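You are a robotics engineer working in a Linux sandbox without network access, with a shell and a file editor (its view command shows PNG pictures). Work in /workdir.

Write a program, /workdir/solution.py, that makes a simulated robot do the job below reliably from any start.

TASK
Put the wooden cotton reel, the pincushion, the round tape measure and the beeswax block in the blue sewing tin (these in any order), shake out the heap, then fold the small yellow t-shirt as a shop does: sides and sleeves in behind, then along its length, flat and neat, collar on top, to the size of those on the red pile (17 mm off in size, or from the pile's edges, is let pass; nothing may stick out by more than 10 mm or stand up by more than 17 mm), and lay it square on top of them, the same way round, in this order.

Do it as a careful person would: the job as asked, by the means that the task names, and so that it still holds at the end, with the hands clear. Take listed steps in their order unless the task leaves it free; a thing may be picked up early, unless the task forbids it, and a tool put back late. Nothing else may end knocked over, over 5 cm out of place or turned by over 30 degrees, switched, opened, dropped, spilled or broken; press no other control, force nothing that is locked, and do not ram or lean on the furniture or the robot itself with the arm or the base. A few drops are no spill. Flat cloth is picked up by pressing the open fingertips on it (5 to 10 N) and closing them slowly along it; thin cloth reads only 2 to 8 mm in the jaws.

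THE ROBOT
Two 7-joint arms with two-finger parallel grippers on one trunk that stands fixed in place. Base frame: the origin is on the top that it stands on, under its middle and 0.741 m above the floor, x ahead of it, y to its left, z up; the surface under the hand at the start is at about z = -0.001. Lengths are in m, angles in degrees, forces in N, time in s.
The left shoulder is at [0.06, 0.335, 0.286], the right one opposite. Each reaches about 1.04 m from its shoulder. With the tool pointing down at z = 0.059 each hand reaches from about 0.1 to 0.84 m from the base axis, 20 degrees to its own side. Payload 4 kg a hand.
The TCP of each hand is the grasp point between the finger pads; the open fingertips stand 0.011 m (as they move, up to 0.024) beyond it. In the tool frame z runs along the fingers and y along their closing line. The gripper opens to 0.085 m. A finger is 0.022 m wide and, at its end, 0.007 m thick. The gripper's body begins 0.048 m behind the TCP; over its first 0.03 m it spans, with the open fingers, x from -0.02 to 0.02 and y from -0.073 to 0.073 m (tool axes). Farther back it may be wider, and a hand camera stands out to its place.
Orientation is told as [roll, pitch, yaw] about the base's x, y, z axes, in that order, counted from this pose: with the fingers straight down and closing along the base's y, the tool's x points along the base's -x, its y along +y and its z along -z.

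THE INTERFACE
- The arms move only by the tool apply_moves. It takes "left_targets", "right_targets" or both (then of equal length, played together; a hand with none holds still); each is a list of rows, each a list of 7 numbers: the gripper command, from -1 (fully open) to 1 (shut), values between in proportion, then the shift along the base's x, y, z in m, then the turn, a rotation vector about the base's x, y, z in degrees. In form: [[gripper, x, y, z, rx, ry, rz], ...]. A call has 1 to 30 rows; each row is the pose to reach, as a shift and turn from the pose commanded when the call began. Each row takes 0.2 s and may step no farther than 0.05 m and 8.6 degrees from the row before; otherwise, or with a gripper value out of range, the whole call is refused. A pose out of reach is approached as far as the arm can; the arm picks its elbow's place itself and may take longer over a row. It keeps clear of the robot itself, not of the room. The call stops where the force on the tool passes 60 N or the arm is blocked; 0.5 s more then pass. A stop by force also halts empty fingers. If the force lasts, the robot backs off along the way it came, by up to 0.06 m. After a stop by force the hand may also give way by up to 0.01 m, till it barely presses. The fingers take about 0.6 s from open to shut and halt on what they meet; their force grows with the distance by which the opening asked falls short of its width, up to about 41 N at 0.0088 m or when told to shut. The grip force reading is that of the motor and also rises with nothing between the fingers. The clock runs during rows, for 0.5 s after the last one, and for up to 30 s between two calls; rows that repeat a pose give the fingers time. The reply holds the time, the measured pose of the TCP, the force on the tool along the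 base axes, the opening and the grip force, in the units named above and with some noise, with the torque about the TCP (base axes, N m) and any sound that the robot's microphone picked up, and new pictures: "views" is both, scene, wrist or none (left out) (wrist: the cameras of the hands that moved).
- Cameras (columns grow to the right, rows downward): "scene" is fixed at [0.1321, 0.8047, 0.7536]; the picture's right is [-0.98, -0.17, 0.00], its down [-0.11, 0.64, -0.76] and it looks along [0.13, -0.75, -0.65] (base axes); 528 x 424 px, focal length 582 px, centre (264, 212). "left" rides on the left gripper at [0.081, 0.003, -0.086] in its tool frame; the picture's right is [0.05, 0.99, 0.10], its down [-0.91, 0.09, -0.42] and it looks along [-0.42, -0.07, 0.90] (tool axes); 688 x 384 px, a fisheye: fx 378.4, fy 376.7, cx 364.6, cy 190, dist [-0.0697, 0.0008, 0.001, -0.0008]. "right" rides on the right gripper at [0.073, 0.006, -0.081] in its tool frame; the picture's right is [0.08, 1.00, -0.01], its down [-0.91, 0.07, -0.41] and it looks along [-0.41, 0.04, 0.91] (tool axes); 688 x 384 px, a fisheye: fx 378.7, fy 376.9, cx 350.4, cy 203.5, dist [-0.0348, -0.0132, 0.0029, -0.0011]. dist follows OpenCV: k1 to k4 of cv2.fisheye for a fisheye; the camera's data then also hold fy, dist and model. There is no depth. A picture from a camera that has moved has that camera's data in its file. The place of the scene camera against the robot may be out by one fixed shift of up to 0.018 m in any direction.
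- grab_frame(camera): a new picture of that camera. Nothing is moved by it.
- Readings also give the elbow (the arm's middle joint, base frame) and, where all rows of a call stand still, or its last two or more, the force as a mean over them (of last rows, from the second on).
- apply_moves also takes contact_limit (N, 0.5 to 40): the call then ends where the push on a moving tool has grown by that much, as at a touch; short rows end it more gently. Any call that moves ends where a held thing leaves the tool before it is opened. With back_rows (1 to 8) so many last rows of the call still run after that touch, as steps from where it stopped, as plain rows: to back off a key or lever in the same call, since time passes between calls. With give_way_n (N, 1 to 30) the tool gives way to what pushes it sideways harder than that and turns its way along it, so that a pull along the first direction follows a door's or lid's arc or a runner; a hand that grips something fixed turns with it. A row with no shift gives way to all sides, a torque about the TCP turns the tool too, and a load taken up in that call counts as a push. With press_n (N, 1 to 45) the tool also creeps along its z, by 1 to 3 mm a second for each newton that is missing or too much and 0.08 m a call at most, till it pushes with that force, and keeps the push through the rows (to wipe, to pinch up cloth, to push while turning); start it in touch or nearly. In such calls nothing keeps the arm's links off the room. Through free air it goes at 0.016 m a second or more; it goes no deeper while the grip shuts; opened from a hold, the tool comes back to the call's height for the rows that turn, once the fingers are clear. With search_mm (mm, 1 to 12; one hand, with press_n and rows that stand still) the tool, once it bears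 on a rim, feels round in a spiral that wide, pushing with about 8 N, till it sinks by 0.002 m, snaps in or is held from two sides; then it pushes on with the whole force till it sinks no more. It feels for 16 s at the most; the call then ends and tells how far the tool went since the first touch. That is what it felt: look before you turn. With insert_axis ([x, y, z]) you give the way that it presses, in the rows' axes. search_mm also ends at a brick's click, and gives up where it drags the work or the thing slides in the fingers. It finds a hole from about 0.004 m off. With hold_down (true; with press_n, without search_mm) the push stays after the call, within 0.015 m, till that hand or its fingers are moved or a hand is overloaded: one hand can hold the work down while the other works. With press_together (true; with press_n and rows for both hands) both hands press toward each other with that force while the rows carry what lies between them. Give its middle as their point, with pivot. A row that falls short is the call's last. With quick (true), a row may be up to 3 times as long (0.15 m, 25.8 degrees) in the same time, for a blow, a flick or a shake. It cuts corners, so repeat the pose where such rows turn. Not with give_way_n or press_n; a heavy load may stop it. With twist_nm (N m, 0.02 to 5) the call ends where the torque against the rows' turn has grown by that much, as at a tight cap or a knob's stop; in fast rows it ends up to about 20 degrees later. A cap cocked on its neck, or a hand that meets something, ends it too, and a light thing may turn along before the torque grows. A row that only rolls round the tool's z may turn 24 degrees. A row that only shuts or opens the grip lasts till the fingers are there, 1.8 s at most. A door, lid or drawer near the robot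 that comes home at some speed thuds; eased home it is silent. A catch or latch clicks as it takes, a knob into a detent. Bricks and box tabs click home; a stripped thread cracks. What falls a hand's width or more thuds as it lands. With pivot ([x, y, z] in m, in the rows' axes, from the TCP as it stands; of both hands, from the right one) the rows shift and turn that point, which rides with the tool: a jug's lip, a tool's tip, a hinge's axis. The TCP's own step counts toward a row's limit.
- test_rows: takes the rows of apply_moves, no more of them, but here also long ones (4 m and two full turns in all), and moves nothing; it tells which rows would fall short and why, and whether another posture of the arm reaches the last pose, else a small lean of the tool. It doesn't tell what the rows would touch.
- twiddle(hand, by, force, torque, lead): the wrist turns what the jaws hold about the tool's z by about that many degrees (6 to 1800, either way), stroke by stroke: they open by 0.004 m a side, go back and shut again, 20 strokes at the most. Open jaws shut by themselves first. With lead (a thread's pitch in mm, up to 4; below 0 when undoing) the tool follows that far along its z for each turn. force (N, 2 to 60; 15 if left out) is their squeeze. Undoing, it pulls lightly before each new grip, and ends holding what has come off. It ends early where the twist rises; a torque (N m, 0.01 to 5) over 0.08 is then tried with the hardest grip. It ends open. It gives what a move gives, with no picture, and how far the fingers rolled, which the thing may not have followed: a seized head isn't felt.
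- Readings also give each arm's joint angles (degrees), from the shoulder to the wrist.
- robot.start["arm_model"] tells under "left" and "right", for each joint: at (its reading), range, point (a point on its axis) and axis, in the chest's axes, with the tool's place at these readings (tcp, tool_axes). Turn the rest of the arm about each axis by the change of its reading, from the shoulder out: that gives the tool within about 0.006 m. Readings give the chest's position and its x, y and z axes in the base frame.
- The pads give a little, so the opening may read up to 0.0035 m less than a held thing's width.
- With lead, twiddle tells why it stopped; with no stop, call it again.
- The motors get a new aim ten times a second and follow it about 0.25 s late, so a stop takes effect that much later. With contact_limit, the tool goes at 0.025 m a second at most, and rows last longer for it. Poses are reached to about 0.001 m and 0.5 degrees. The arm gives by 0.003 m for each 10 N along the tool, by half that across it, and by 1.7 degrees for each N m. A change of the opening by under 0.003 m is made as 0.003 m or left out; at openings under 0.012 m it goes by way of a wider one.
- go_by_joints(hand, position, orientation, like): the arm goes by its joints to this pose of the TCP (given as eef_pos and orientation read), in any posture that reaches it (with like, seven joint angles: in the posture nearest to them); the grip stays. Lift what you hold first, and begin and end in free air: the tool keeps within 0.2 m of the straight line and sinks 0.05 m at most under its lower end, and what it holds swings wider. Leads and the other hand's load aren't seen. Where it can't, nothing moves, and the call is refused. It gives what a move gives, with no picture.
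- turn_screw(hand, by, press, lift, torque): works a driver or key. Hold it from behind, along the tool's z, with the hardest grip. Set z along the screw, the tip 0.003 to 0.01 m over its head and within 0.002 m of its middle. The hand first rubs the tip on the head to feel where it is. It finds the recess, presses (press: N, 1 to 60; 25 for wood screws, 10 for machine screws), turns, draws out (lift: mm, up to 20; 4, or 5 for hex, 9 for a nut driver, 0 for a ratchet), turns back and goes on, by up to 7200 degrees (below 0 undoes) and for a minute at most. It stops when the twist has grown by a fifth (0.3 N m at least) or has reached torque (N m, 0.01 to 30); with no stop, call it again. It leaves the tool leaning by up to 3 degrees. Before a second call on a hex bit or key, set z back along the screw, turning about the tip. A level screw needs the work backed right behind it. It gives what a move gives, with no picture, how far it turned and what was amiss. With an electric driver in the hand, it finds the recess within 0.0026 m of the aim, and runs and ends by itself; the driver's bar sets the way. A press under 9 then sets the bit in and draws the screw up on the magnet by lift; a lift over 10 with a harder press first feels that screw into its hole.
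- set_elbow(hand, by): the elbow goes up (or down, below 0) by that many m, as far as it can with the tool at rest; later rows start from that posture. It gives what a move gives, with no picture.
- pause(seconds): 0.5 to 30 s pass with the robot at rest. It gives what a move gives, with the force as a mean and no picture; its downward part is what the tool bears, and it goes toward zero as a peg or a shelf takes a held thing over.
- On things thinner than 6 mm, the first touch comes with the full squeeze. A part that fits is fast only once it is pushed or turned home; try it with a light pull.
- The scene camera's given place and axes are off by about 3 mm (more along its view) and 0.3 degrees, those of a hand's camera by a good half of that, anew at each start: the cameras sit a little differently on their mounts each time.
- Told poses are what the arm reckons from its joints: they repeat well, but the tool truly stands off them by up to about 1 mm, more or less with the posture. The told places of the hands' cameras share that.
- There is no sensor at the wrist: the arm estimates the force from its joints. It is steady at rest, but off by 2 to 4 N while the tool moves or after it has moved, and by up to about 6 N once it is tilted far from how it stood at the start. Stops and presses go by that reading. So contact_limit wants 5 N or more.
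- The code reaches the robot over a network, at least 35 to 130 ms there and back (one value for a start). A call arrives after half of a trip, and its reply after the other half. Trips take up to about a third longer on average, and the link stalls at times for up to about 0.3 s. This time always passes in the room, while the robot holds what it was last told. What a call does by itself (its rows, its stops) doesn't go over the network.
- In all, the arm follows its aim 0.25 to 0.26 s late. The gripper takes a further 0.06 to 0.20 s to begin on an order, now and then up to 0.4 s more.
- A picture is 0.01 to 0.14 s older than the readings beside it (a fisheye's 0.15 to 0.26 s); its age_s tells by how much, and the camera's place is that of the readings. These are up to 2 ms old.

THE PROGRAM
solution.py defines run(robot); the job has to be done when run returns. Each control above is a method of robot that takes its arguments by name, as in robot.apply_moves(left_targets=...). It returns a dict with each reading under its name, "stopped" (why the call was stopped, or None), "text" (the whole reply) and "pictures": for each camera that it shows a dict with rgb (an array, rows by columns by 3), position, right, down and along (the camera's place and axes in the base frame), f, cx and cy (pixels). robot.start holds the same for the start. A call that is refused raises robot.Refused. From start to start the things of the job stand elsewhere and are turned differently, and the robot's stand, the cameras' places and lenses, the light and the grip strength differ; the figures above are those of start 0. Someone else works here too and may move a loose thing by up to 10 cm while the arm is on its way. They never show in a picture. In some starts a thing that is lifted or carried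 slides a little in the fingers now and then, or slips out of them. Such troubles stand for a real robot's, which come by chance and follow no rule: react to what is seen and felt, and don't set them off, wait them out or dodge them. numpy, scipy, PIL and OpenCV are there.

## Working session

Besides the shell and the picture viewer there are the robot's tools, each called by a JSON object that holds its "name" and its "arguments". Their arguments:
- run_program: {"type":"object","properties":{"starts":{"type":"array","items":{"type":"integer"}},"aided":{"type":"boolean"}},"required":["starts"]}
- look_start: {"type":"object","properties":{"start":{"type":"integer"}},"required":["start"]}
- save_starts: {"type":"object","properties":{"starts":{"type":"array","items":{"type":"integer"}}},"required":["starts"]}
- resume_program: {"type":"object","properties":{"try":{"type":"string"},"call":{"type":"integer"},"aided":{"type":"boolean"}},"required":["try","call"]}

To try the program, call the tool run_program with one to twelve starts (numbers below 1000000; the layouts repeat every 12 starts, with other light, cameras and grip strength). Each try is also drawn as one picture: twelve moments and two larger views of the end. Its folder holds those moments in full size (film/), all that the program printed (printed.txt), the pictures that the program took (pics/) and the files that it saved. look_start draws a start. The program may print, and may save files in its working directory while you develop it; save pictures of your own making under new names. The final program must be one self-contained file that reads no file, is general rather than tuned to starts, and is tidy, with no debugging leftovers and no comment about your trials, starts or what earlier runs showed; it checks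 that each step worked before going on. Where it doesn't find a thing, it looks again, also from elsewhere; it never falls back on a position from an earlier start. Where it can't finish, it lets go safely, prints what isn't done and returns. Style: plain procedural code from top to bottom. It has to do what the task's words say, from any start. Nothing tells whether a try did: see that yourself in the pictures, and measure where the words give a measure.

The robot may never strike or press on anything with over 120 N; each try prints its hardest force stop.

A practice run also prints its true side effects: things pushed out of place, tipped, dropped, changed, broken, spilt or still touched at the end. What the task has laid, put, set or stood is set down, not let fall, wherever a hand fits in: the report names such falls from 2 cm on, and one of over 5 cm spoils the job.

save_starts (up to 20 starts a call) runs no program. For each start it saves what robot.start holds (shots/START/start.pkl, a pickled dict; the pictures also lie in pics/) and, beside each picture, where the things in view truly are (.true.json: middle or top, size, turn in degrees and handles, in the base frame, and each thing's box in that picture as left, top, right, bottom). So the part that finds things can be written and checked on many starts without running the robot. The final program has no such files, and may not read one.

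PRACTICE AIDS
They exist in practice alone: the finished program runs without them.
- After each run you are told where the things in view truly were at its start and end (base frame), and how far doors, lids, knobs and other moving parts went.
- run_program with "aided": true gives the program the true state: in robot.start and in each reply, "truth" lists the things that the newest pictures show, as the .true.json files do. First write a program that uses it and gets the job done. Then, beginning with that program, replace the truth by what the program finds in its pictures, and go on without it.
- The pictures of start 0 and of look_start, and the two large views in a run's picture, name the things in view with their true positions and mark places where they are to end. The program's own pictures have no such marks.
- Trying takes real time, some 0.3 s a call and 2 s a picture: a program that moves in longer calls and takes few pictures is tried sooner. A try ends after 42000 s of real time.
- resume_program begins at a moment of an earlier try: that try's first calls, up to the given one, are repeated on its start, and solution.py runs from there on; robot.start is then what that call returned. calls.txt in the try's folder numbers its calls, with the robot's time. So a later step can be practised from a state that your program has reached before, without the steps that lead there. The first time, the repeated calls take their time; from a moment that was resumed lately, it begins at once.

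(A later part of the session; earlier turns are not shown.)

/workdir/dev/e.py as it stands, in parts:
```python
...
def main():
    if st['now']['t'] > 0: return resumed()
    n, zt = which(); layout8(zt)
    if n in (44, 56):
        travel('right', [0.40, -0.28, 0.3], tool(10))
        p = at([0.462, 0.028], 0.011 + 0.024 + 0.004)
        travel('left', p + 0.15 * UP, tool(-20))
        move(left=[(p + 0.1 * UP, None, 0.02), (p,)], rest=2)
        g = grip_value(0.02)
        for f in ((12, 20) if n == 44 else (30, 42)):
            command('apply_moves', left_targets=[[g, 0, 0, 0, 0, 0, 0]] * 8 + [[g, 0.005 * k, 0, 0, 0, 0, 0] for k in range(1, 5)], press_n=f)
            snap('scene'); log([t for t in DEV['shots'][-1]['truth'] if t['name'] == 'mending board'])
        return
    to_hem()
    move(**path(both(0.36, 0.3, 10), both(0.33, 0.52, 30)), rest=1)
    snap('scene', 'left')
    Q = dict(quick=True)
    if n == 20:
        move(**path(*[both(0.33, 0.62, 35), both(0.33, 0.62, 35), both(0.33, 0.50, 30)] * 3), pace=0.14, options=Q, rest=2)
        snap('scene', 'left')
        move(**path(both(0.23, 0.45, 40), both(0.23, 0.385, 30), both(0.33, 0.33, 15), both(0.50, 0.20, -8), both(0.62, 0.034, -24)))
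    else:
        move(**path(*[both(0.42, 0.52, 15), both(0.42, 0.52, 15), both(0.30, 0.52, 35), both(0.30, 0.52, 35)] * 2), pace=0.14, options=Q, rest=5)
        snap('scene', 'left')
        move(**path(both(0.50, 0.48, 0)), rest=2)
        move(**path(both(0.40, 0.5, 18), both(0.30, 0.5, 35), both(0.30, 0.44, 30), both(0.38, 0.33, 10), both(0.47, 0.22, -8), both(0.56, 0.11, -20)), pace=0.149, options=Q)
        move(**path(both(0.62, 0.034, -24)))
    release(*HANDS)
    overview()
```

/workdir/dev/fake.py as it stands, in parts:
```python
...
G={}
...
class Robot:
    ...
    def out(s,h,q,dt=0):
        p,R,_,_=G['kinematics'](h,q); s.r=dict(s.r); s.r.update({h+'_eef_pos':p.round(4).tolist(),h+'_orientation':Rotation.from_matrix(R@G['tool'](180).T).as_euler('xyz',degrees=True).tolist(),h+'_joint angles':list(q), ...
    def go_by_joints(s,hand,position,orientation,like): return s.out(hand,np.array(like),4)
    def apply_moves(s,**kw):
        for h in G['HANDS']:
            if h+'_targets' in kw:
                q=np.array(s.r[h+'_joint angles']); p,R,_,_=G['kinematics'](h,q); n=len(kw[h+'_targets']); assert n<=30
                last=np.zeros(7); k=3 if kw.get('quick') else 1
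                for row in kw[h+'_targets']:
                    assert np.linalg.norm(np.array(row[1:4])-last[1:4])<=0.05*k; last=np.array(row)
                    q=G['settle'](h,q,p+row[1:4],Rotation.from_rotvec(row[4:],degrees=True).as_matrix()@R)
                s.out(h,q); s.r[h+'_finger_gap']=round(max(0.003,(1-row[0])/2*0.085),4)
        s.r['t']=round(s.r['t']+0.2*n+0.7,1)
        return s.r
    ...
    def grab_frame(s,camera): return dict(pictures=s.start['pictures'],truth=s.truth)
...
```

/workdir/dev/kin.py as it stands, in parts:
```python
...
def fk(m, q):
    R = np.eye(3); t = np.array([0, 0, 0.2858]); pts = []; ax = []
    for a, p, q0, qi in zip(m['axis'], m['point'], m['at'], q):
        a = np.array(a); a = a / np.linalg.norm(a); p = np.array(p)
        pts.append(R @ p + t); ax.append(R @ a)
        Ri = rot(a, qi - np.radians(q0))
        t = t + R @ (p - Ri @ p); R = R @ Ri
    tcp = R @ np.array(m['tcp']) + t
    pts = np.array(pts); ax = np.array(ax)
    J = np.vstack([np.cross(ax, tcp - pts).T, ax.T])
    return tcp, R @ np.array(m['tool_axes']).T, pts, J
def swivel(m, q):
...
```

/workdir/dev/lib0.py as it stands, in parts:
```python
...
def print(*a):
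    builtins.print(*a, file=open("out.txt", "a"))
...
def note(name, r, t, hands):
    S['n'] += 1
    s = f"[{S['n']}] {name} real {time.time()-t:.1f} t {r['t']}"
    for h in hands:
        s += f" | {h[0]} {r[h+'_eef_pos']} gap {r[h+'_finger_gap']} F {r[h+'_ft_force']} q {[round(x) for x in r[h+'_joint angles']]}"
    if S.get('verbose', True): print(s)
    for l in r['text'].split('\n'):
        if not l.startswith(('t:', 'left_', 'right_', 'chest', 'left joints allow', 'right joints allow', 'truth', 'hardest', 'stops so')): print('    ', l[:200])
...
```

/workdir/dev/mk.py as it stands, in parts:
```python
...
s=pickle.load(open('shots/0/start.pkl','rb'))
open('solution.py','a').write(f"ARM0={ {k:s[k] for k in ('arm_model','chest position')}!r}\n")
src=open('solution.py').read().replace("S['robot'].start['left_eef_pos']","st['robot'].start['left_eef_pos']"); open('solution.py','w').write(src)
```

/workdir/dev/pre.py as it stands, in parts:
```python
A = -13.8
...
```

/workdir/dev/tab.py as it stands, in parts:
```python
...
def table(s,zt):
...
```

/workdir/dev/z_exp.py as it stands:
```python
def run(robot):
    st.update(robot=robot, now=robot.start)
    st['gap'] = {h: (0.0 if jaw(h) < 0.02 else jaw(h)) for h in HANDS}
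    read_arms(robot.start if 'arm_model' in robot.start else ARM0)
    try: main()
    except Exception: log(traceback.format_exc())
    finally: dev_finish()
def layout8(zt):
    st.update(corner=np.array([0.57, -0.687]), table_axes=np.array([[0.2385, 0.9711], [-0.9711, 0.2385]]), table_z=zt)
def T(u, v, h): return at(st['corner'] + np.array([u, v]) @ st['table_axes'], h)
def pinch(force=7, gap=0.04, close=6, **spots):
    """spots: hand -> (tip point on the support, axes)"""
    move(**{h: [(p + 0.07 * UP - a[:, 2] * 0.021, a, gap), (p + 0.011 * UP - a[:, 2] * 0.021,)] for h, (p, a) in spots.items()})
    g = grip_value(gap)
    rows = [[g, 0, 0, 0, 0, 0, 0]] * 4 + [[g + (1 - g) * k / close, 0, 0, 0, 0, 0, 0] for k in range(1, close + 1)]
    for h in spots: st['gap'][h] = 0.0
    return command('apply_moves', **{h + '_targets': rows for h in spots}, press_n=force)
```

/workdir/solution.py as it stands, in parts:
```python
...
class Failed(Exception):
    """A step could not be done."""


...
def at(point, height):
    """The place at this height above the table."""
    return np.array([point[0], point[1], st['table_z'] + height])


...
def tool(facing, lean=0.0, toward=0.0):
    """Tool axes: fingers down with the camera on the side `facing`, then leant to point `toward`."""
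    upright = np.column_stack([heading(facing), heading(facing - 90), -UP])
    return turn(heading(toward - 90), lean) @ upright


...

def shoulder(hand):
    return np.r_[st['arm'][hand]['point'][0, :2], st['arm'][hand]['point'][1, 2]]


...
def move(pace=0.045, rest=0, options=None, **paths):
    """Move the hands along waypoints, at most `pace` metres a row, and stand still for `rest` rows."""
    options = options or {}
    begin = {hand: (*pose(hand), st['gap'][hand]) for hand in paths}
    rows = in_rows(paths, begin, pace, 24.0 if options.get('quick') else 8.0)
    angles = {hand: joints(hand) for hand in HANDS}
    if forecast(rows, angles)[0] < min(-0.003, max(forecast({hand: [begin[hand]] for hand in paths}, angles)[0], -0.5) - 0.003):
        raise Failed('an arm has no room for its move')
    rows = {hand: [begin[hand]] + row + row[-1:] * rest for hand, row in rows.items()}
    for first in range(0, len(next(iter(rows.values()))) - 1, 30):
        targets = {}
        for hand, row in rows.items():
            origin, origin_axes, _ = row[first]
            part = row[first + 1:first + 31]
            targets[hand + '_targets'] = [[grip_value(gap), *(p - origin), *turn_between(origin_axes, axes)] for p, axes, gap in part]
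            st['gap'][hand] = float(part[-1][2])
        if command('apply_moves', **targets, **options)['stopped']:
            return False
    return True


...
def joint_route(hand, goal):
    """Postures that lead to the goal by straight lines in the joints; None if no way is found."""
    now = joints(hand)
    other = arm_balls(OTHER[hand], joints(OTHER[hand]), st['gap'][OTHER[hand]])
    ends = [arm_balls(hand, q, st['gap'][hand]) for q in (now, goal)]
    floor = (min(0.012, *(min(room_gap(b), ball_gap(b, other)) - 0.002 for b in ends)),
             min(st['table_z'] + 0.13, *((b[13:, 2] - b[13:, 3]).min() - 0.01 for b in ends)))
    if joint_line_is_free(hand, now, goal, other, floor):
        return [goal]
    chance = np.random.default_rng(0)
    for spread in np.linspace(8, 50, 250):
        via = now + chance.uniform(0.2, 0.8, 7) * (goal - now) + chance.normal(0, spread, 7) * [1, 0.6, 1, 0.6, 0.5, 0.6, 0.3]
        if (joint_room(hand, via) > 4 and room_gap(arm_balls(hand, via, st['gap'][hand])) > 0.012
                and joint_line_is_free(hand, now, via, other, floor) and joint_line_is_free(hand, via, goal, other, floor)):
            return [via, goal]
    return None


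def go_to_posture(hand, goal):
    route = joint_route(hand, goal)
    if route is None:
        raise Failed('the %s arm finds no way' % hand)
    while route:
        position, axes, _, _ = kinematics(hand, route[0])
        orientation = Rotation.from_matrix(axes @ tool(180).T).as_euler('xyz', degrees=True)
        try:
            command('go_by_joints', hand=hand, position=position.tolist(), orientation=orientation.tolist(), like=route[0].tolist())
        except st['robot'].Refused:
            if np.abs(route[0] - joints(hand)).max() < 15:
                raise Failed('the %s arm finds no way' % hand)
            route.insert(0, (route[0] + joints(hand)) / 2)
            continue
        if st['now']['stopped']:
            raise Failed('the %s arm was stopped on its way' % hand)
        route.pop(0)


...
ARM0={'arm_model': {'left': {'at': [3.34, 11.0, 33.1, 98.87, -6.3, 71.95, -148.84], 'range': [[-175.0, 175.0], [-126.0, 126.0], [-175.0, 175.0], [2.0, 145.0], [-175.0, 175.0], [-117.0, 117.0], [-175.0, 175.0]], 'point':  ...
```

View /workdir/pics/a.png

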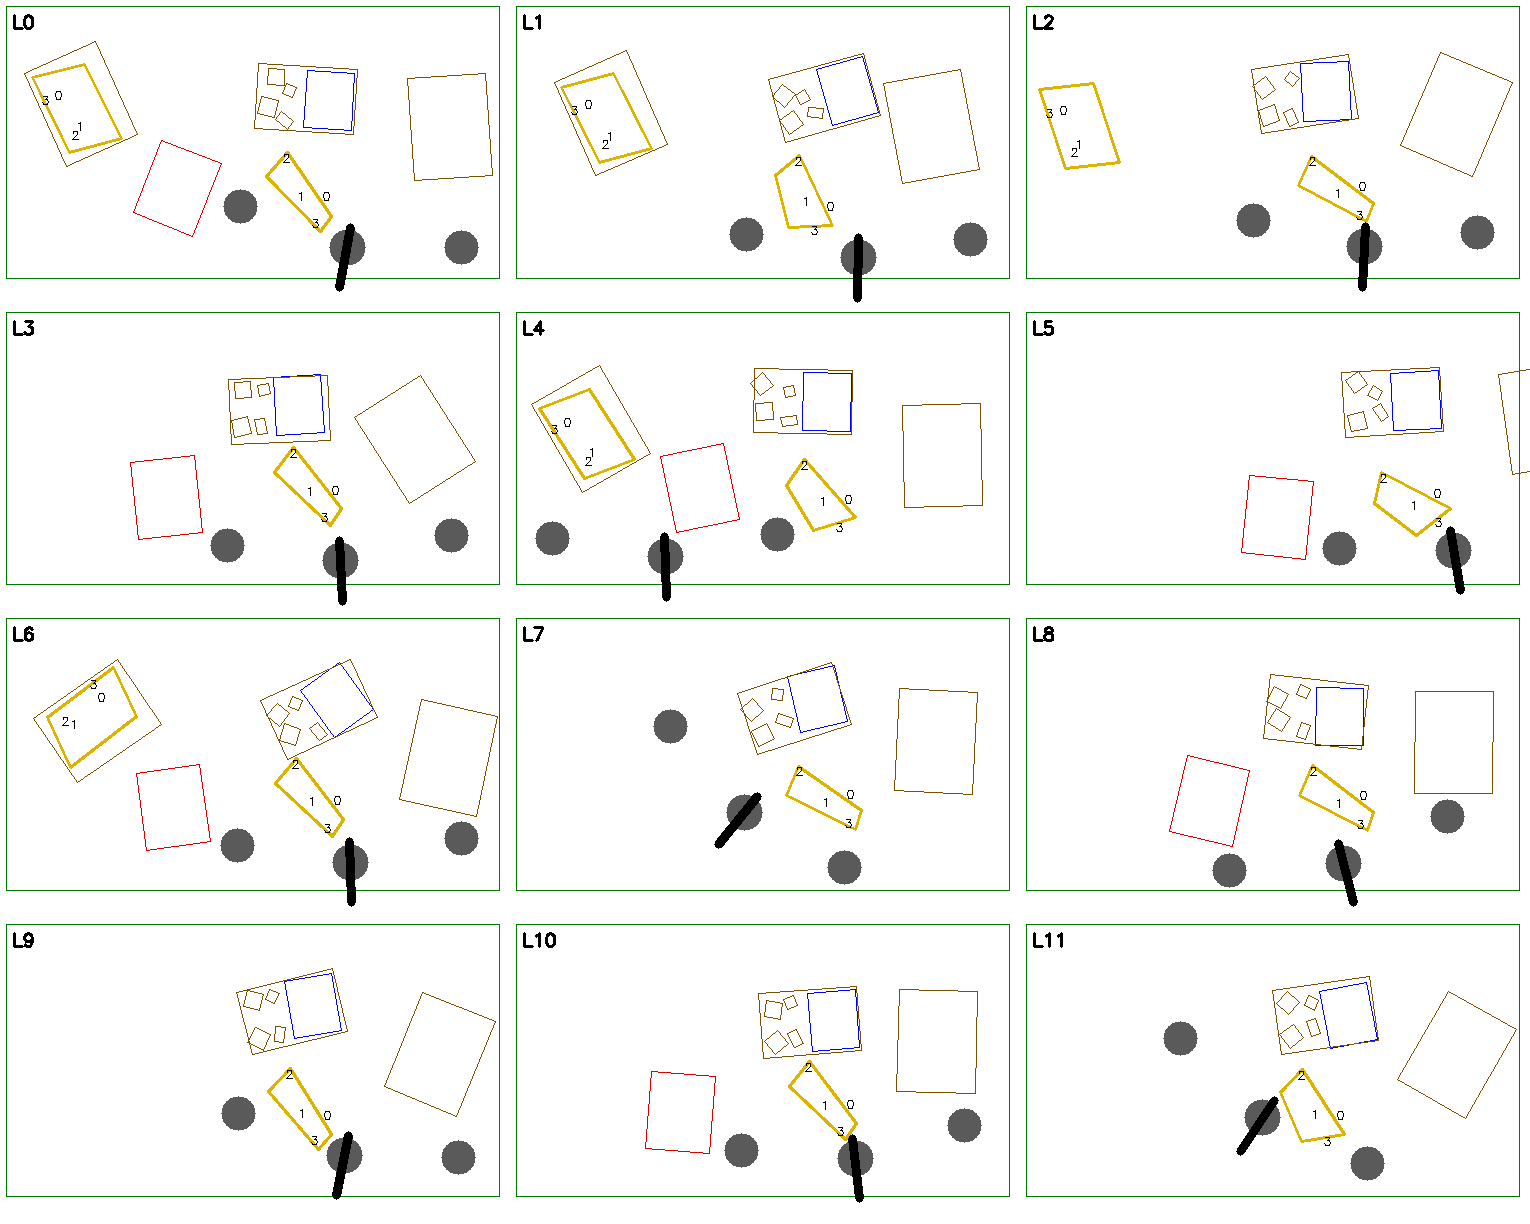

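```bash
cd /workdir; mkdir -p dev/old; cp dev/a_motion.py dev/z_dev.py dev/z_exp.py dev/pre.py dev/e.py dev/old/; python3 - <<'E'
import pickle,numpy as np
s=pickle.load(open('shots/8/start.pkl','rb'))
print(s['arm_model']['left']['range'])
E
cat > dev/a_motion.py <<'E'
import itertools

import cv2
import numpy as np
from scipy import ndimage, optimize
from scipy.spatial.transform import Rotation

HANDS = ('left', 'right')
OTHER = {'left': 'right', 'right': 'left'}
UP = np.array([0.0, 0.0, 1.0])
WIDEST = 0.085                      # opening of the jaws
TIP = 0.024                         # from the TCP to the shut fingertips
WRIST = 0.31                        # from the wrist joint to the TCP
UPPER_ARM, FOREARM = 0.421, 0.314
TABLE = (1.45, 0.80)                # along the back wall, and out from it
SHELF_DEPTH, SHELF_HEIGHT = 0.34, 0.785
BRACKET_HEIGHT = 0.655
BARRED = 1000.0                     # the cost of what can't be done

st = {}                             # the robot, its newest readings and what has been found


class Failed(Exception):
    """A step could not be done."""


# ---------------------------------------------------------------- geometry

def length(v):
    return np.linalg.norm(v, axis=-1)


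def unit(v):
    return np.asarray(v, float) / (np.linalg.norm(v, axis=-1, keepdims=True) + 1e-12)


def heading(degrees):
    a = np.radians(degrees)
    return np.stack([np.cos(a), np.sin(a), 0 * a], -1)


def bearing(v):
    return np.degrees(np.arctan2(v[..., 1], v[..., 0]))


def wrap(degrees, period=360.0):
    return (degrees + period / 2) % period - period / 2


def at(point, height=0.0):
    """The place at this height above the table."""
    return np.array([point[0], point[1], st['table_z'] + height])


def turn(vector):
    return Rotation.from_rotvec(vector, degrees=True).as_matrix()


def turn_between(first, second):
    return Rotation.from_matrix(second @ first.T).as_rotvec(degrees=True)


def tool(facing, lean=0.0, toward=0.0):
    """Tool axes: fingers down with the camera on the side `facing`, then leant to point `toward`."""
    return turn(lean * heading(toward - 90)) @ np.column_stack([heading(facing), heading(facing - 90), -UP])


def into(frame, points):
    """Points of the base frame as seen from a frame (x, y, yaw) on the table."""
    return (np.asarray(points)[..., :2] - frame[:2]) @ heading(frame[2] + np.array([0, 90]))[:, :2].T


def out_of(frame, points, height=0.0):
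    """Points given in a frame (x, y, yaw) on the table, as places in the base frame."""
    return at(frame, height) + np.asarray(points, float) @ heading(frame[2] + np.array([0, 90]))


# ---------------------------------------------------------------- the arms' model

def pose(hand):
    """The place of the fingertips and the tool's axes."""
    axes = Rotation.from_euler('xyz', st['now'][hand + '_orientation'], degrees=True).as_matrix() @ tool(180)
    return st['now'][hand + '_eef_pos'] + TIP * axes[:, 2], axes


def joints(hand):
    return np.array(st['now'][hand + '_joint angles'], float)


def shoulder(hand):
    return st['arm'][hand]['shoulder']


def read_arms(start):
    st['arm'] = {}
    for hand in HANDS:
        arm = st['arm'][hand] = {key: np.array(value, float) for key, value in start['arm_model'][hand].items()}
        points = np.vstack([arm['point'], arm['tcp'] + TIP * arm['tool_axes'][2]]) + start['chest position']
        arm.update(foot=points[0], link=np.diff(points, axis=0), shoulder=np.r_[points[0, :2], points[1, 2]],
                   cross=np.cross(np.eye(3), unit(arm['axis'])[:, None]))


def kinematics(hand, q):
    """Fingertips, tool axes, and a point and the direction of each joint's axis, for any number of postures."""
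    arm = st['arm'][hand]
    a = np.radians(q - arm['at'])[..., None, None]
    turns = np.eye(3) + np.sin(a) * arm['cross'] + (1 - np.cos(a)) * (arm['cross'] @ arm['cross'])
    for i in range(1, 7):
        turns[..., i, :, :] = turns[..., i - 1, :, :] @ turns[..., i, :, :]
    links = (turns @ arm['link'][..., None])[..., 0]
    ends = arm['foot'] + np.cumsum(links, -2)
    return ends[..., 6, :], turns[..., 6, :, :] @ arm['tool_axes'].T, ends - links, (turns @ arm['axis'][..., None])[..., 0]


def settle(hand, q, tip, axes, free=np.ones(7)):
    """Joint angles for poses by the least change from q, as the arm finds them, and whether they get there."""
    for _ in range(9):
        now, now_axes, points, directions = kinematics(hand, q)
        spin = axes @ np.swapaxes(now_axes, -1, -2)
        error = np.concatenate([tip - now, 0.5 * (spin - np.swapaxes(spin, -1, -2))[..., [2, 0, 1], [1, 2, 0]]], -1)
        there = (np.abs(error).max(-1) < 0.001) & (np.trace(spin, axis1=-1, axis2=-2) > 2)
        if there.all():
            break
        columns = np.concatenate([np.cross(directions, now[..., None, :] - points), directions], -1) * free[:, None]
        square = np.swapaxes(columns, -1, -2) @ columns + 1e-5 * np.eye(6)
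        change = np.degrees(columns @ np.linalg.solve(square, error[..., None]))[..., 0]
        q = q + change * np.minimum(1, 25 / (np.abs(change).max(-1, keepdims=True) + 1e-9))
    return q, there


def postures(hand, tip, axes, twist):
    """Elbow-up joint angles for a row of poses, with the upper arm twisted as given, and whether they get there."""
    wrist = tip - (TIP + WRIST) * axes[:, :, 2] - shoulder(hand)
    span = np.clip(length(wrist), 0.2, 0.73)
    lift = np.arccos((UPPER_ARM ** 2 + span ** 2 - FOREARM ** 2) / (2 * UPPER_ARM * span))
    q = np.zeros((len(axes), 7))
    q[:, 0] = bearing(wrist) * st['arm'][hand]['axis'][0, 2]
    q[:, 1] = np.degrees(np.arccos(unit(wrist)[:, 2]) - lift)
    q[:, 3] = np.degrees(np.arccos((span ** 2 - UPPER_ARM ** 2 - FOREARM ** 2) / (2 * UPPER_ARM * FOREARM)))
    _, straight, _, directions = kinematics(hand, q)
    m = np.swapaxes(straight, 1, 2) @ axes
    angles = np.degrees([np.arctan2(m[:, 1, 2], m[:, 0, 2]), np.arccos(np.clip(m[:, 2, 2], -1, 1)), np.arctan2(m[:, 2, 1], -m[:, 2, 0])]).T
    angles = np.where(np.abs(angles[:, :1]) > 110, wrap(angles * [1, -1, 1] + [180, 0, 180]), angles)
    q[:, 4:] = angles * np.sign((directions[:, 4:] @ straight)[:, [0, 1, 2], [2, 1, 2]])
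    for part in (0.5, 1):
        q[:, 2] = part * twist
        q, there = settle(hand, q, tip, axes, free=np.array([1, 1, 0, 1, 1, 1, 1]))
    return wrap(q), there


def joint_room(hand, q):
    """Degrees to the nearest end of a joint, or to a nearly straight elbow."""
    limits = st['arm'][hand]['range']
    return np.minimum(np.minimum(q - limits[:, 0], limits[:, 1] - q).min(-1), np.abs(q[..., 3]) - 10)


def arm_balls(hand, q):
    """The arm as balls (x, y, z, radius): pedestal, upper arm, forearm, hand and fingers."""
    tip, axes, points, _ = kinematics(hand, q)
    top, elbow, wrist, gap = shoulder(hand), points[..., 3:4, :], points[..., 5:6, :], st['gap'][hand]
    parts = [(0, 0, -0.274, 0.045), (0, 0, -0.224, 0.042), (0, 0, -0.174, 0.042), (0, 0, -0.129, 0.042),
             (0.055, 0.02, -0.184, 0.03), (0.055, -0.02, -0.184, 0.03), (0.083, 0, -0.117, 0.024), (-0.045, 0, -0.144, 0.02)]
    for side in (-1, 1):
        parts += [(0, side * (0.035 + 0.22 * gap), -0.09, 0.02), (0, side * (0.015 + gap / 2), -0.052, 0.016),
                  (0, side * (0.004 + gap / 2), -0.019, 0.011)]
    parts = np.array(parts)
    centres = np.concatenate([top + 0 * elbow - np.array([0.25, 0.19, 0.13, 0.07, 0])[:, None] * UP,
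                              top + np.linspace(0.2, 1, 5)[:, None] * (elbow - top),
                              elbow + np.linspace(0.25, 1, 4)[:, None] * (wrist - elbow),
                              tip[..., None, :] + parts[:, :3] @ np.swapaxes(axes, -1, -2)], -2)
    radii = np.r_[[0.05] * 4, 0.068, 0.058, 0.05, 0.05, 0.055, 0.062, 0.054, 0.046, 0.045, 0.052, parts[:, 3]]
    return np.concatenate([centres, radii[:, None] + 0 * centres[..., :1]], -1)


def ball_gap(some, others):
    a, b = some[..., :3], others[..., :3]
    squares = (a * a).sum(-1)[..., None] + (b * b).sum(-1)[..., None, :] - 2 * a @ np.swapaxes(b, -1, -2)
    return (np.sqrt(np.abs(squares)) - some[..., None, 3] - others[..., None, :, 3]).min((-1, -2))


MAST = np.array([(0, 0, 0.03, 0.055), (0.025, 0, 0.09, 0.038), (-0.05, 0, 0.105, 0.035), (-0.085, 0, 0.11, 0.035)]
                + [(-0.005 - 0.2 * z, 0, 0.11 + z, 0.02) for z in np.arange(0.03, 0.9, 0.03)])


def room_gap(balls):
    """The least distance of an arm from the walls, the shelf, the table, what stands on it and its own pedestal."""
    moving = balls[..., 5:, :]
    along, out = np.moveaxis(into(st['table'], moving), -1, 0)
    height, radius = moving[..., 2] - st['table_z'], moving[..., 3]
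    shelf = np.hypot(np.maximum(out - SHELF_DEPTH, 0), np.maximum(SHELF_HEIGHT - height, 0))
    strut = BRACKET_HEIGHT + (SHELF_HEIGHT - BRACKET_HEIGHT) * out / 0.28
    bracket = np.hypot(np.minimum(np.abs(along - 0.015), np.abs(along - TABLE[0] + 0.015)),
                       np.maximum.reduce([0.9 * (strut - height), out - 0.28, 0 * out]))
    gaps = [along, out, shelf, bracket]
    for frame, size in st['boxes'].values():
        beside = length(np.maximum(np.abs(into(frame, moving)) - np.array(size[:2]) / 2, 0))
        gaps.append(np.hypot(beside, np.maximum(height - size[2], 0)))
    return np.minimum.reduce([(np.minimum.reduce(gaps) - radius).min(-1), (height - radius)[..., :-6].min(-1),
                              ball_gap(moving, MAST), ball_gap(balls[..., 15:, :], balls[..., :7, :])])


# ---------------------------------------------------------------- planning

LEANS = np.array([np.zeros(3)] + [lean * heading(side) for lean in (8, 16, 25, 35, 46, 58, 72, 86) for side in range(0, 360, 30)])


def cut_up(paths, step, swing):
    """Each hand's waypoints (place, axes, a number) with so many put between that no step or turn is too large."""
    result = {hand: [path[0]] for hand, path in paths.items()}
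    for k in range(1, max(map(len, paths.values()))):
        legs = {hand: (result[hand][-1], path[min(k, len(path) - 1)]) for hand, path in paths.items()}
        turns = {hand: turn_between(a[1], b[1]) for hand, (a, b) in legs.items()}
        count = int(np.ceil(max(max(length(b[0] - a[0]) / step, length(turns[hand]) / swing, 1) for hand, (a, b) in legs.items())))
        for hand, (a, b) in legs.items():
            result[hand] += [(a[0] + f * (b[0] - a[0]), turn(f * turns[hand]) @ a[1], a[2] + f * (b[2] - a[2]))
                             for f in np.arange(1, count + 1) / count]
    return result


def strain(hand, q, there, other):
    """The cost of postures: it grows near joint ends, near the room and near the other arm's balls."""
    balls = arm_balls(hand, q)
    gap, room = np.minimum(room_gap(balls), ball_gap(balls, other)), joint_room(hand, q)
    return ((np.clip(0.03 - gap, 0, 0.1) / 0.01) ** 2 + (np.clip(15 - room, 0, 30) / 6) ** 2
            + (np.clip(20 - np.abs(q[..., 5]), 0, 20) / 12) ** 2 + BARRED * (~there | (gap < 0.004) | (room < 2.5)))


def best_leans(hand, nodes, others, anew):
    """The cheapest way to lean one tool along its nodes (place, axes, lean allowed): cost, axes and postures."""
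    layers = []
    for (tip, wanted, slack), other in zip(nodes, others):
        leans = LEANS[length(LEANS) <= slack + 0.5]
        axes, own = turn(leans) @ wanted, 2 * (length(leans) / max(slack, 1)) ** 2
        if layers:
            total = cost[:, None] + 8 * length(layers[-1][0][:, None, :, 2] - axes[:, :, 2]) ** 2
            back = total.argmin(0)
            q, there = settle(hand, layers[-1][1][back], tip, axes)
            cost = total.min(0) + own + strain(hand, q, there, other) + (np.abs(q - layers[-1][1][back]).max(1) / 40) ** 4
        elif anew:
            twist = np.repeat([0, 25, -25, 55, -55], len(axes))
            axes, back = np.tile(axes, (5, 1, 1)), None
            q, there = postures(hand, tip, axes, twist)
            cost = np.tile(own, 5) + (twist / 60) ** 2 + strain(hand, q, there, other)
        else:
            axes, q, back, cost = pose(hand)[1][None], joints(hand)[None], None, np.zeros(1)
        layers.append((axes, q, back))
    best, chosen = cost.argmin(), []
    for axes, q, back in layers[::-1]:
        chosen.insert(0, (axes[best], q[best]))
        best = None if back is None else back[best]
    return cost.min(), [axes for axes, _ in chosen], np.array([q for _, q in chosen])


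def plan(paths, anew=False):
    """Leans and postures for waypoints (place, axes, lean allowed); `anew` leaves the first posture free."""
    nodes = cut_up(paths, 0.09, 30)
    count = len(next(iter(nodes.values())))
    balls = {hand: [arm_balls(hand, joints(hand))[:5 if anew or hand in paths else None]] * count for hand in HANDS}
    result = {'cost': {}, 'path': {}, 'q': {}}
    for hand in (list(paths) * 2)[:2 * len(paths) - 1]:
        result['cost'][hand], axes, result['q'][hand] = best_leans(hand, nodes[hand], balls[OTHER[hand]], anew)
        result['path'][hand] = [(node[0], a) for node, a in zip(nodes[hand], axes)]
        balls[hand] = arm_balls(hand, result['q'][hand])
    return dict(result, cost=sum(result['cost'].values()))


def half_turned(path):
    return [(tip, axes * [-1, -1, 1], slack) for tip, axes, slack in path]


def plan_either_way(paths):
    """The best plan from a free posture, with each tool as given or half a turn round."""
    choices = [[(plan({hand: way}, True)['cost'], hand, way) for way in (path, half_turned(path))] for hand, path in paths.items()]
    best = {'cost': np.inf}
    for choice in sorted(itertools.product(*choices), key=lambda choice: sum(c[0] for c in choice)):
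        if sum(c[0] for c in choice) < best['cost'] - 1:
            chosen = {hand: way for _, hand, way in choice}
            best = min(best, dict(plan(chosen, True), chosen=chosen), key=lambda p: p['cost'])
    return best


# ---------------------------------------------------------------- moving

def command(name, **arguments):
    st['now'] = getattr(st['robot'], name)(**arguments)
    return st['now']


def jaw(hand):
    return st['now'][hand + '_finger_gap']


def force(hand):
    return np.array(st['now'][hand + '_ft_force'])


def grip_value(gap):
    return float(np.clip(1 - 2 * gap / WIDEST, -1, 1))


def check_rows(rows):
    """Refuse rows in which an arm would fall short or come to touch something."""
    balls = {hand: arm_balls(hand, joints(hand)) for hand in HANDS}
    for hand in rows:
        angles = [joints(hand)]
        for tip, axes, _ in rows[hand][1:]:
            q, there = settle(hand, angles[-1], tip, axes)
            if not there or joint_room(hand, q) < min(0, joint_room(hand, angles[0])):
                raise Failed('the %s arm does not reach' % hand)
            angles.append(q)
        balls[hand] = arm_balls(hand, np.array(angles))
    gaps = np.minimum.reduce([room_gap(balls[hand]) for hand in rows] + [ball_gap(*balls.values())])
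    if gaps.min() < min(0, gaps[0]) - 0.004:
        raise Failed('an arm has no room for its move')


def move(paths, pace=0.045, rest=0, **options):
    """Go along waypoints (fingertips, axes, opening; None keeps one), `pace` metres a row; False if stopped."""
    full = {}
    for hand, path in paths.items():
        full[hand] = [(*pose(hand), st['gap'][hand])]
        for given in path:
            full[hand].append(tuple(old if new is None else new for old, new in zip(full[hand][-1], (*given, None, None))))
    rows = cut_up(full, pace, 24 if options.get('quick') else 8)
    check_rows(rows)
    rows = {hand: [(tip - TIP * axes[:, 2], axes, gap) for tip, axes, gap in row + row[-1:] * rest] for hand, row in rows.items()}
    for first in range(0, len(next(iter(rows.values()))) - 1, 30):
        targets = {}
        for hand, row in rows.items():
            (origin, origin_axes, _), *part = row[first:first + 31]
            targets[hand + '_targets'] = [[grip_value(gap), *(p - origin), *turn_between(origin_axes, axes)] for p, axes, gap in part]
            st['gap'][hand] = float(part[-1][2])
        if command('apply_moves', **targets, **options)['stopped']:
            return False
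    return True


def upright(hand):
    """The tool's axes without its lean."""
    axes = pose(hand)[1]
    return turn(unit(np.cross(axes[:, 2], -UP)) * np.degrees(np.arccos(np.clip(-axes[2, 2], -1, 1)))) @ axes


def carry(paths, **options):
    """Go along waypoints (fingertips, axes, lean allowed), leaning the tools as the arms need."""
    best = plan({hand: [(pose(hand)[0], upright(hand), 90)] + path for hand, path in paths.items()})
    return move({hand: path[1:] for hand, path in best['path'].items()}, **options)


def joint_line_is_free(hand, first, second, other, floor):
    parts = np.linspace(0, 1, 3 + int(np.abs(second - first)[:6].max() / 4 + abs(second - first)[6] / 20))[1:-1]
    balls = arm_balls(hand, first + parts[:, None] * (second - first))
    return (min(room_gap(balls).min(), ball_gap(balls, other).min()) >= floor[0]
            and (balls[:, 13:, 2] - balls[:, 13:, 3]).min() >= floor[1])


def joint_route(hand, goal):
    """Postures that lead to the goal by straight lines in the joints; None if no way is found."""
    now = joints(hand)
    other = arm_balls(OTHER[hand], joints(OTHER[hand]))
    ends = arm_balls(hand, np.array([now, goal]))
    if ball_gap(ends[1], other) < 0:
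        return None
    floor = (min(0.014, room_gap(ends).min(), ball_gap(ends, other).min()) - 0.002,
             min(st['table_z'] + 0.14, (ends[:, 13:, 2] - ends[:, 13:, 3]).min()) - 0.01)
    if joint_line_is_free(hand, now, goal, other, floor):
        return [goal]
    chance = np.random.default_rng(0)
    spread = np.linspace(5, 50, 400)[:, None] * [1, 0.6, 1, 0.6, 0.5, 0.6, 0.3]
    vias = now + chance.uniform(0.2, 0.8, spread.shape) * (goal - now) + chance.normal(0, spread)
    for via in vias[(joint_room(hand, vias) > 4) & (room_gap(arm_balls(hand, vias)) > 0.012)]:
        if joint_line_is_free(hand, now, via, other, floor) and joint_line_is_free(hand, via, goal, other, floor):
            return [via, goal]
    return None


def go_to_posture(hand, goal):
    """Take an empty hand through free air to these joint angles; False if no way is found."""
    route = joint_route(hand, goal)
    while route:
        tip, axes, _, _ = kinematics(hand, route[0])
        orientation = Rotation.from_matrix(axes @ tool(180).T).as_euler('xyz', degrees=True)
        try:
            command('go_by_joints', hand=hand, position=(tip - TIP * axes[:, 2]).tolist(),
                    orientation=orientation.tolist(), like=route[0].tolist())
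        except st['robot'].Refused:
            if np.abs(route[0] - joints(hand)).max() < 15:
                return False
            route.insert(0, (route[0] + joints(hand)) / 2)
            continue
        if st['now']['stopped']:
            raise Failed('the %s arm was stopped on its way' % hand)
        route.pop(0)
    return route is not None


def make_way(hand, balls):
    """Park an empty hand well clear of these balls, unless it is so already."""
    if ball_gap(arm_balls(hand, joints(hand))[6:], balls) > 0.035:
        return
    side, far, high = (np.ravel(a) for a in np.meshgrid(np.arange(-170, 171, 10), (0.27, 0.35, 0.45), (0.17, 0.3)))
    tips = at(shoulder(hand)) + far[:, None] * heading(side) + high[:, None] * UP
    q, there = postures(hand, tips, np.array([tool(s) for s in side]), 0)
    q[:, 6] = np.clip(joints(hand)[6], -150, 150)
    cost = (strain(hand, q, there, arm_balls(OTHER[hand], joints(OTHER[hand]))) + np.abs(q - joints(hand)).max(1) / 30
            + (np.clip(0.08 - ball_gap(arm_balls(hand, q)[:, 6:], balls), 0, 1) / 0.015) ** 2)
    if not any(go_to_posture(hand, q[i]) for i in np.argsort(cost)[:4] if cost[i] < BARRED):
        raise Failed('the %s arm finds no place to wait' % hand)


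def begin(best, holding=()):
    """Take the empty hands to where a plan begins, and an idle hand out of its way."""
    if best['cost'] >= BARRED:
        raise Failed('the arms do not reach')
    waiting = {hand: q[0] for hand, q in best['q'].items()}
    for hand in set(HANDS) - set(waiting) - set(holding):
        make_way(hand, arm_balls(OTHER[hand], best['q'][OTHER[hand]]).reshape(-1, 4))
    for _ in range(4):
        for hand in list(waiting):
            if go_to_posture(hand, waiting[hand]):
                del waiting[hand]
        if not waiting:
            return
        hand = next(iter(waiting))
        if OTHER[hand] not in holding:
            make_way(OTHER[hand], arm_balls(hand, np.linspace(joints(hand), waiting[hand], 8)).reshape(-1, 4))
            waiting = {h: best['q'][h][0] for h in (hand, OTHER[hand]) if h in best['q']}
    raise Failed('the arms find no way')
E
cat > dev/z_dev.py <<'E'


# ======== development harness
import builtins, pickle, time, traceback
np.set_printoptions(precision=3, suppress=True, linewidth=200)
DEV = dict(n=0, shots=[], log=[], t0=time.time(), cpu=time.process_time())
def log(*a):
    with open('out.txt', 'a') as f: builtins.print(*a, file=f)
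def keep():
    DEV.setdefault('states', {})[DEV['n']] = pickle.dumps({k: v for k, v in st.items() if k not in ('robot', 'now', 'arm')})
def command(name, **arguments):
    t = time.time(); t0 = st['now']['t']; cpu = time.process_time() - DEV['cpu']
    r = st['now'] = getattr(st['robot'], name)(**arguments)
    DEV['n'] += 1; DEV['cpu'] = time.process_time()
    hands = [h for h in HANDS if h + '_targets' in arguments or arguments.get('hand') == h]
    s = f"[{DEV['n']}] {name[:5]} {time.time()-t:.0f}s t {r['t']} +{r['t']-t0:.1f}" + (f' cpu {cpu:.1f}' if cpu > 0.5 else '')
    for h in hands: s += f" | {h[0]} {pose(h)[0]} lean {np.degrees(np.arccos(min(1,-pose(h)[1][2,2]))):.0f} gap {r[h+'_finger_gap']} F {r[h+'_ft_force']} q {[round(x) for x in r[h+'_joint angles']]}"
    log(s)
    for l in r['text'].split('\n'):
        if l and not l.startswith(('t:', 'left_', 'right_', 'chest', 'left joints allow', 'right joints allow', 'truth', 'hardest', 'stops so')): log('    !!', l[:200])
    return r
def snap(*cams, tag=''):
    for c in cams:
        r = st['robot'].grab_frame(camera=c)
        DEV['n'] += 1
        DEV['shots'].append(dict(r['pictures'][c], cam=c, tag=tag, call=DEV['n'], truth=r.get('truth'), gap=dict(st['gap']), reading={k: v for k, v in st['now'].items() if k not in ('pictures', 'text', 'truth')}))
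        tr = [x for x in r.get('truth') or [] if 'yellow' in x['name']]
        if tr: DEV['shirt'] = tr[0]
        log(f"[{DEV['n']}] snap#{len(DEV['shots'])-1} {c} {tag}", *[f"top {x['top_z']} open {x['lies_open']} own {x['own_corners']} neck {x['neck']}" for x in tr[:1] if c == cams[-1]])
    return DEV['shots'][-1]
def dev_finish():
    pickle.dump(DEV['shots'], open('shots.pkl', 'wb'))
    pickle.dump({k: v for k, v in st.items() if k not in ('robot', 'now')}, open('st.pkl', 'wb'))
    log('real total', round(time.time() - DEV['t0']))
def run(robot):
    st.update(robot=robot, now=robot.start, boxes={})
    st['gap'] = {h: (0.0 if jaw(h) < 0.02 else jaw(h)) for h in HANDS}
    read_arms(robot.start if 'arm_model' in robot.start else ARM0)
    try: main()
    except Exception: log(traceback.format_exc())
    finally: dev_finish()
E
python3 - <<'E'
s=open('/workdir/dev/fake.py').read()
s=s.replace("p,R,_,_=G['kinematics'](h,q); s.r=dict(s.r)","p,R,_,_=G['kinematics'](h,q); p=p-G['TIP']*R[:,2]; s.r=dict(s.r)")
s=s.replace("p,R,_,_=G['kinematics'](h,q); n=len","p,R,_,_=G['kinematics'](h,q); p=p-G['TIP']*R[:,2]; n=len")
s=s.replace("q=G['settle'](h,q,p+row[1:4],Rotation.from_rotvec(row[4:],degrees=True).as_matrix()@R)","A=Rotation.from_rotvec(row[4:],degrees=True).as_matrix()@R; q=G['settle'](h,q,p+row[1:4]+G['TIP']*A[:,2],A)[0]")
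open('/workdir/dev/fake.py','w').write(s)
E
```

```text
[[-175.0, 175.0], [-126.0, 126.0], [-175.0, 175.0], [2.0, 145.0], [-175.0, 175.0], [-117.0, 117.0], [-175.0, 175.0]]
```

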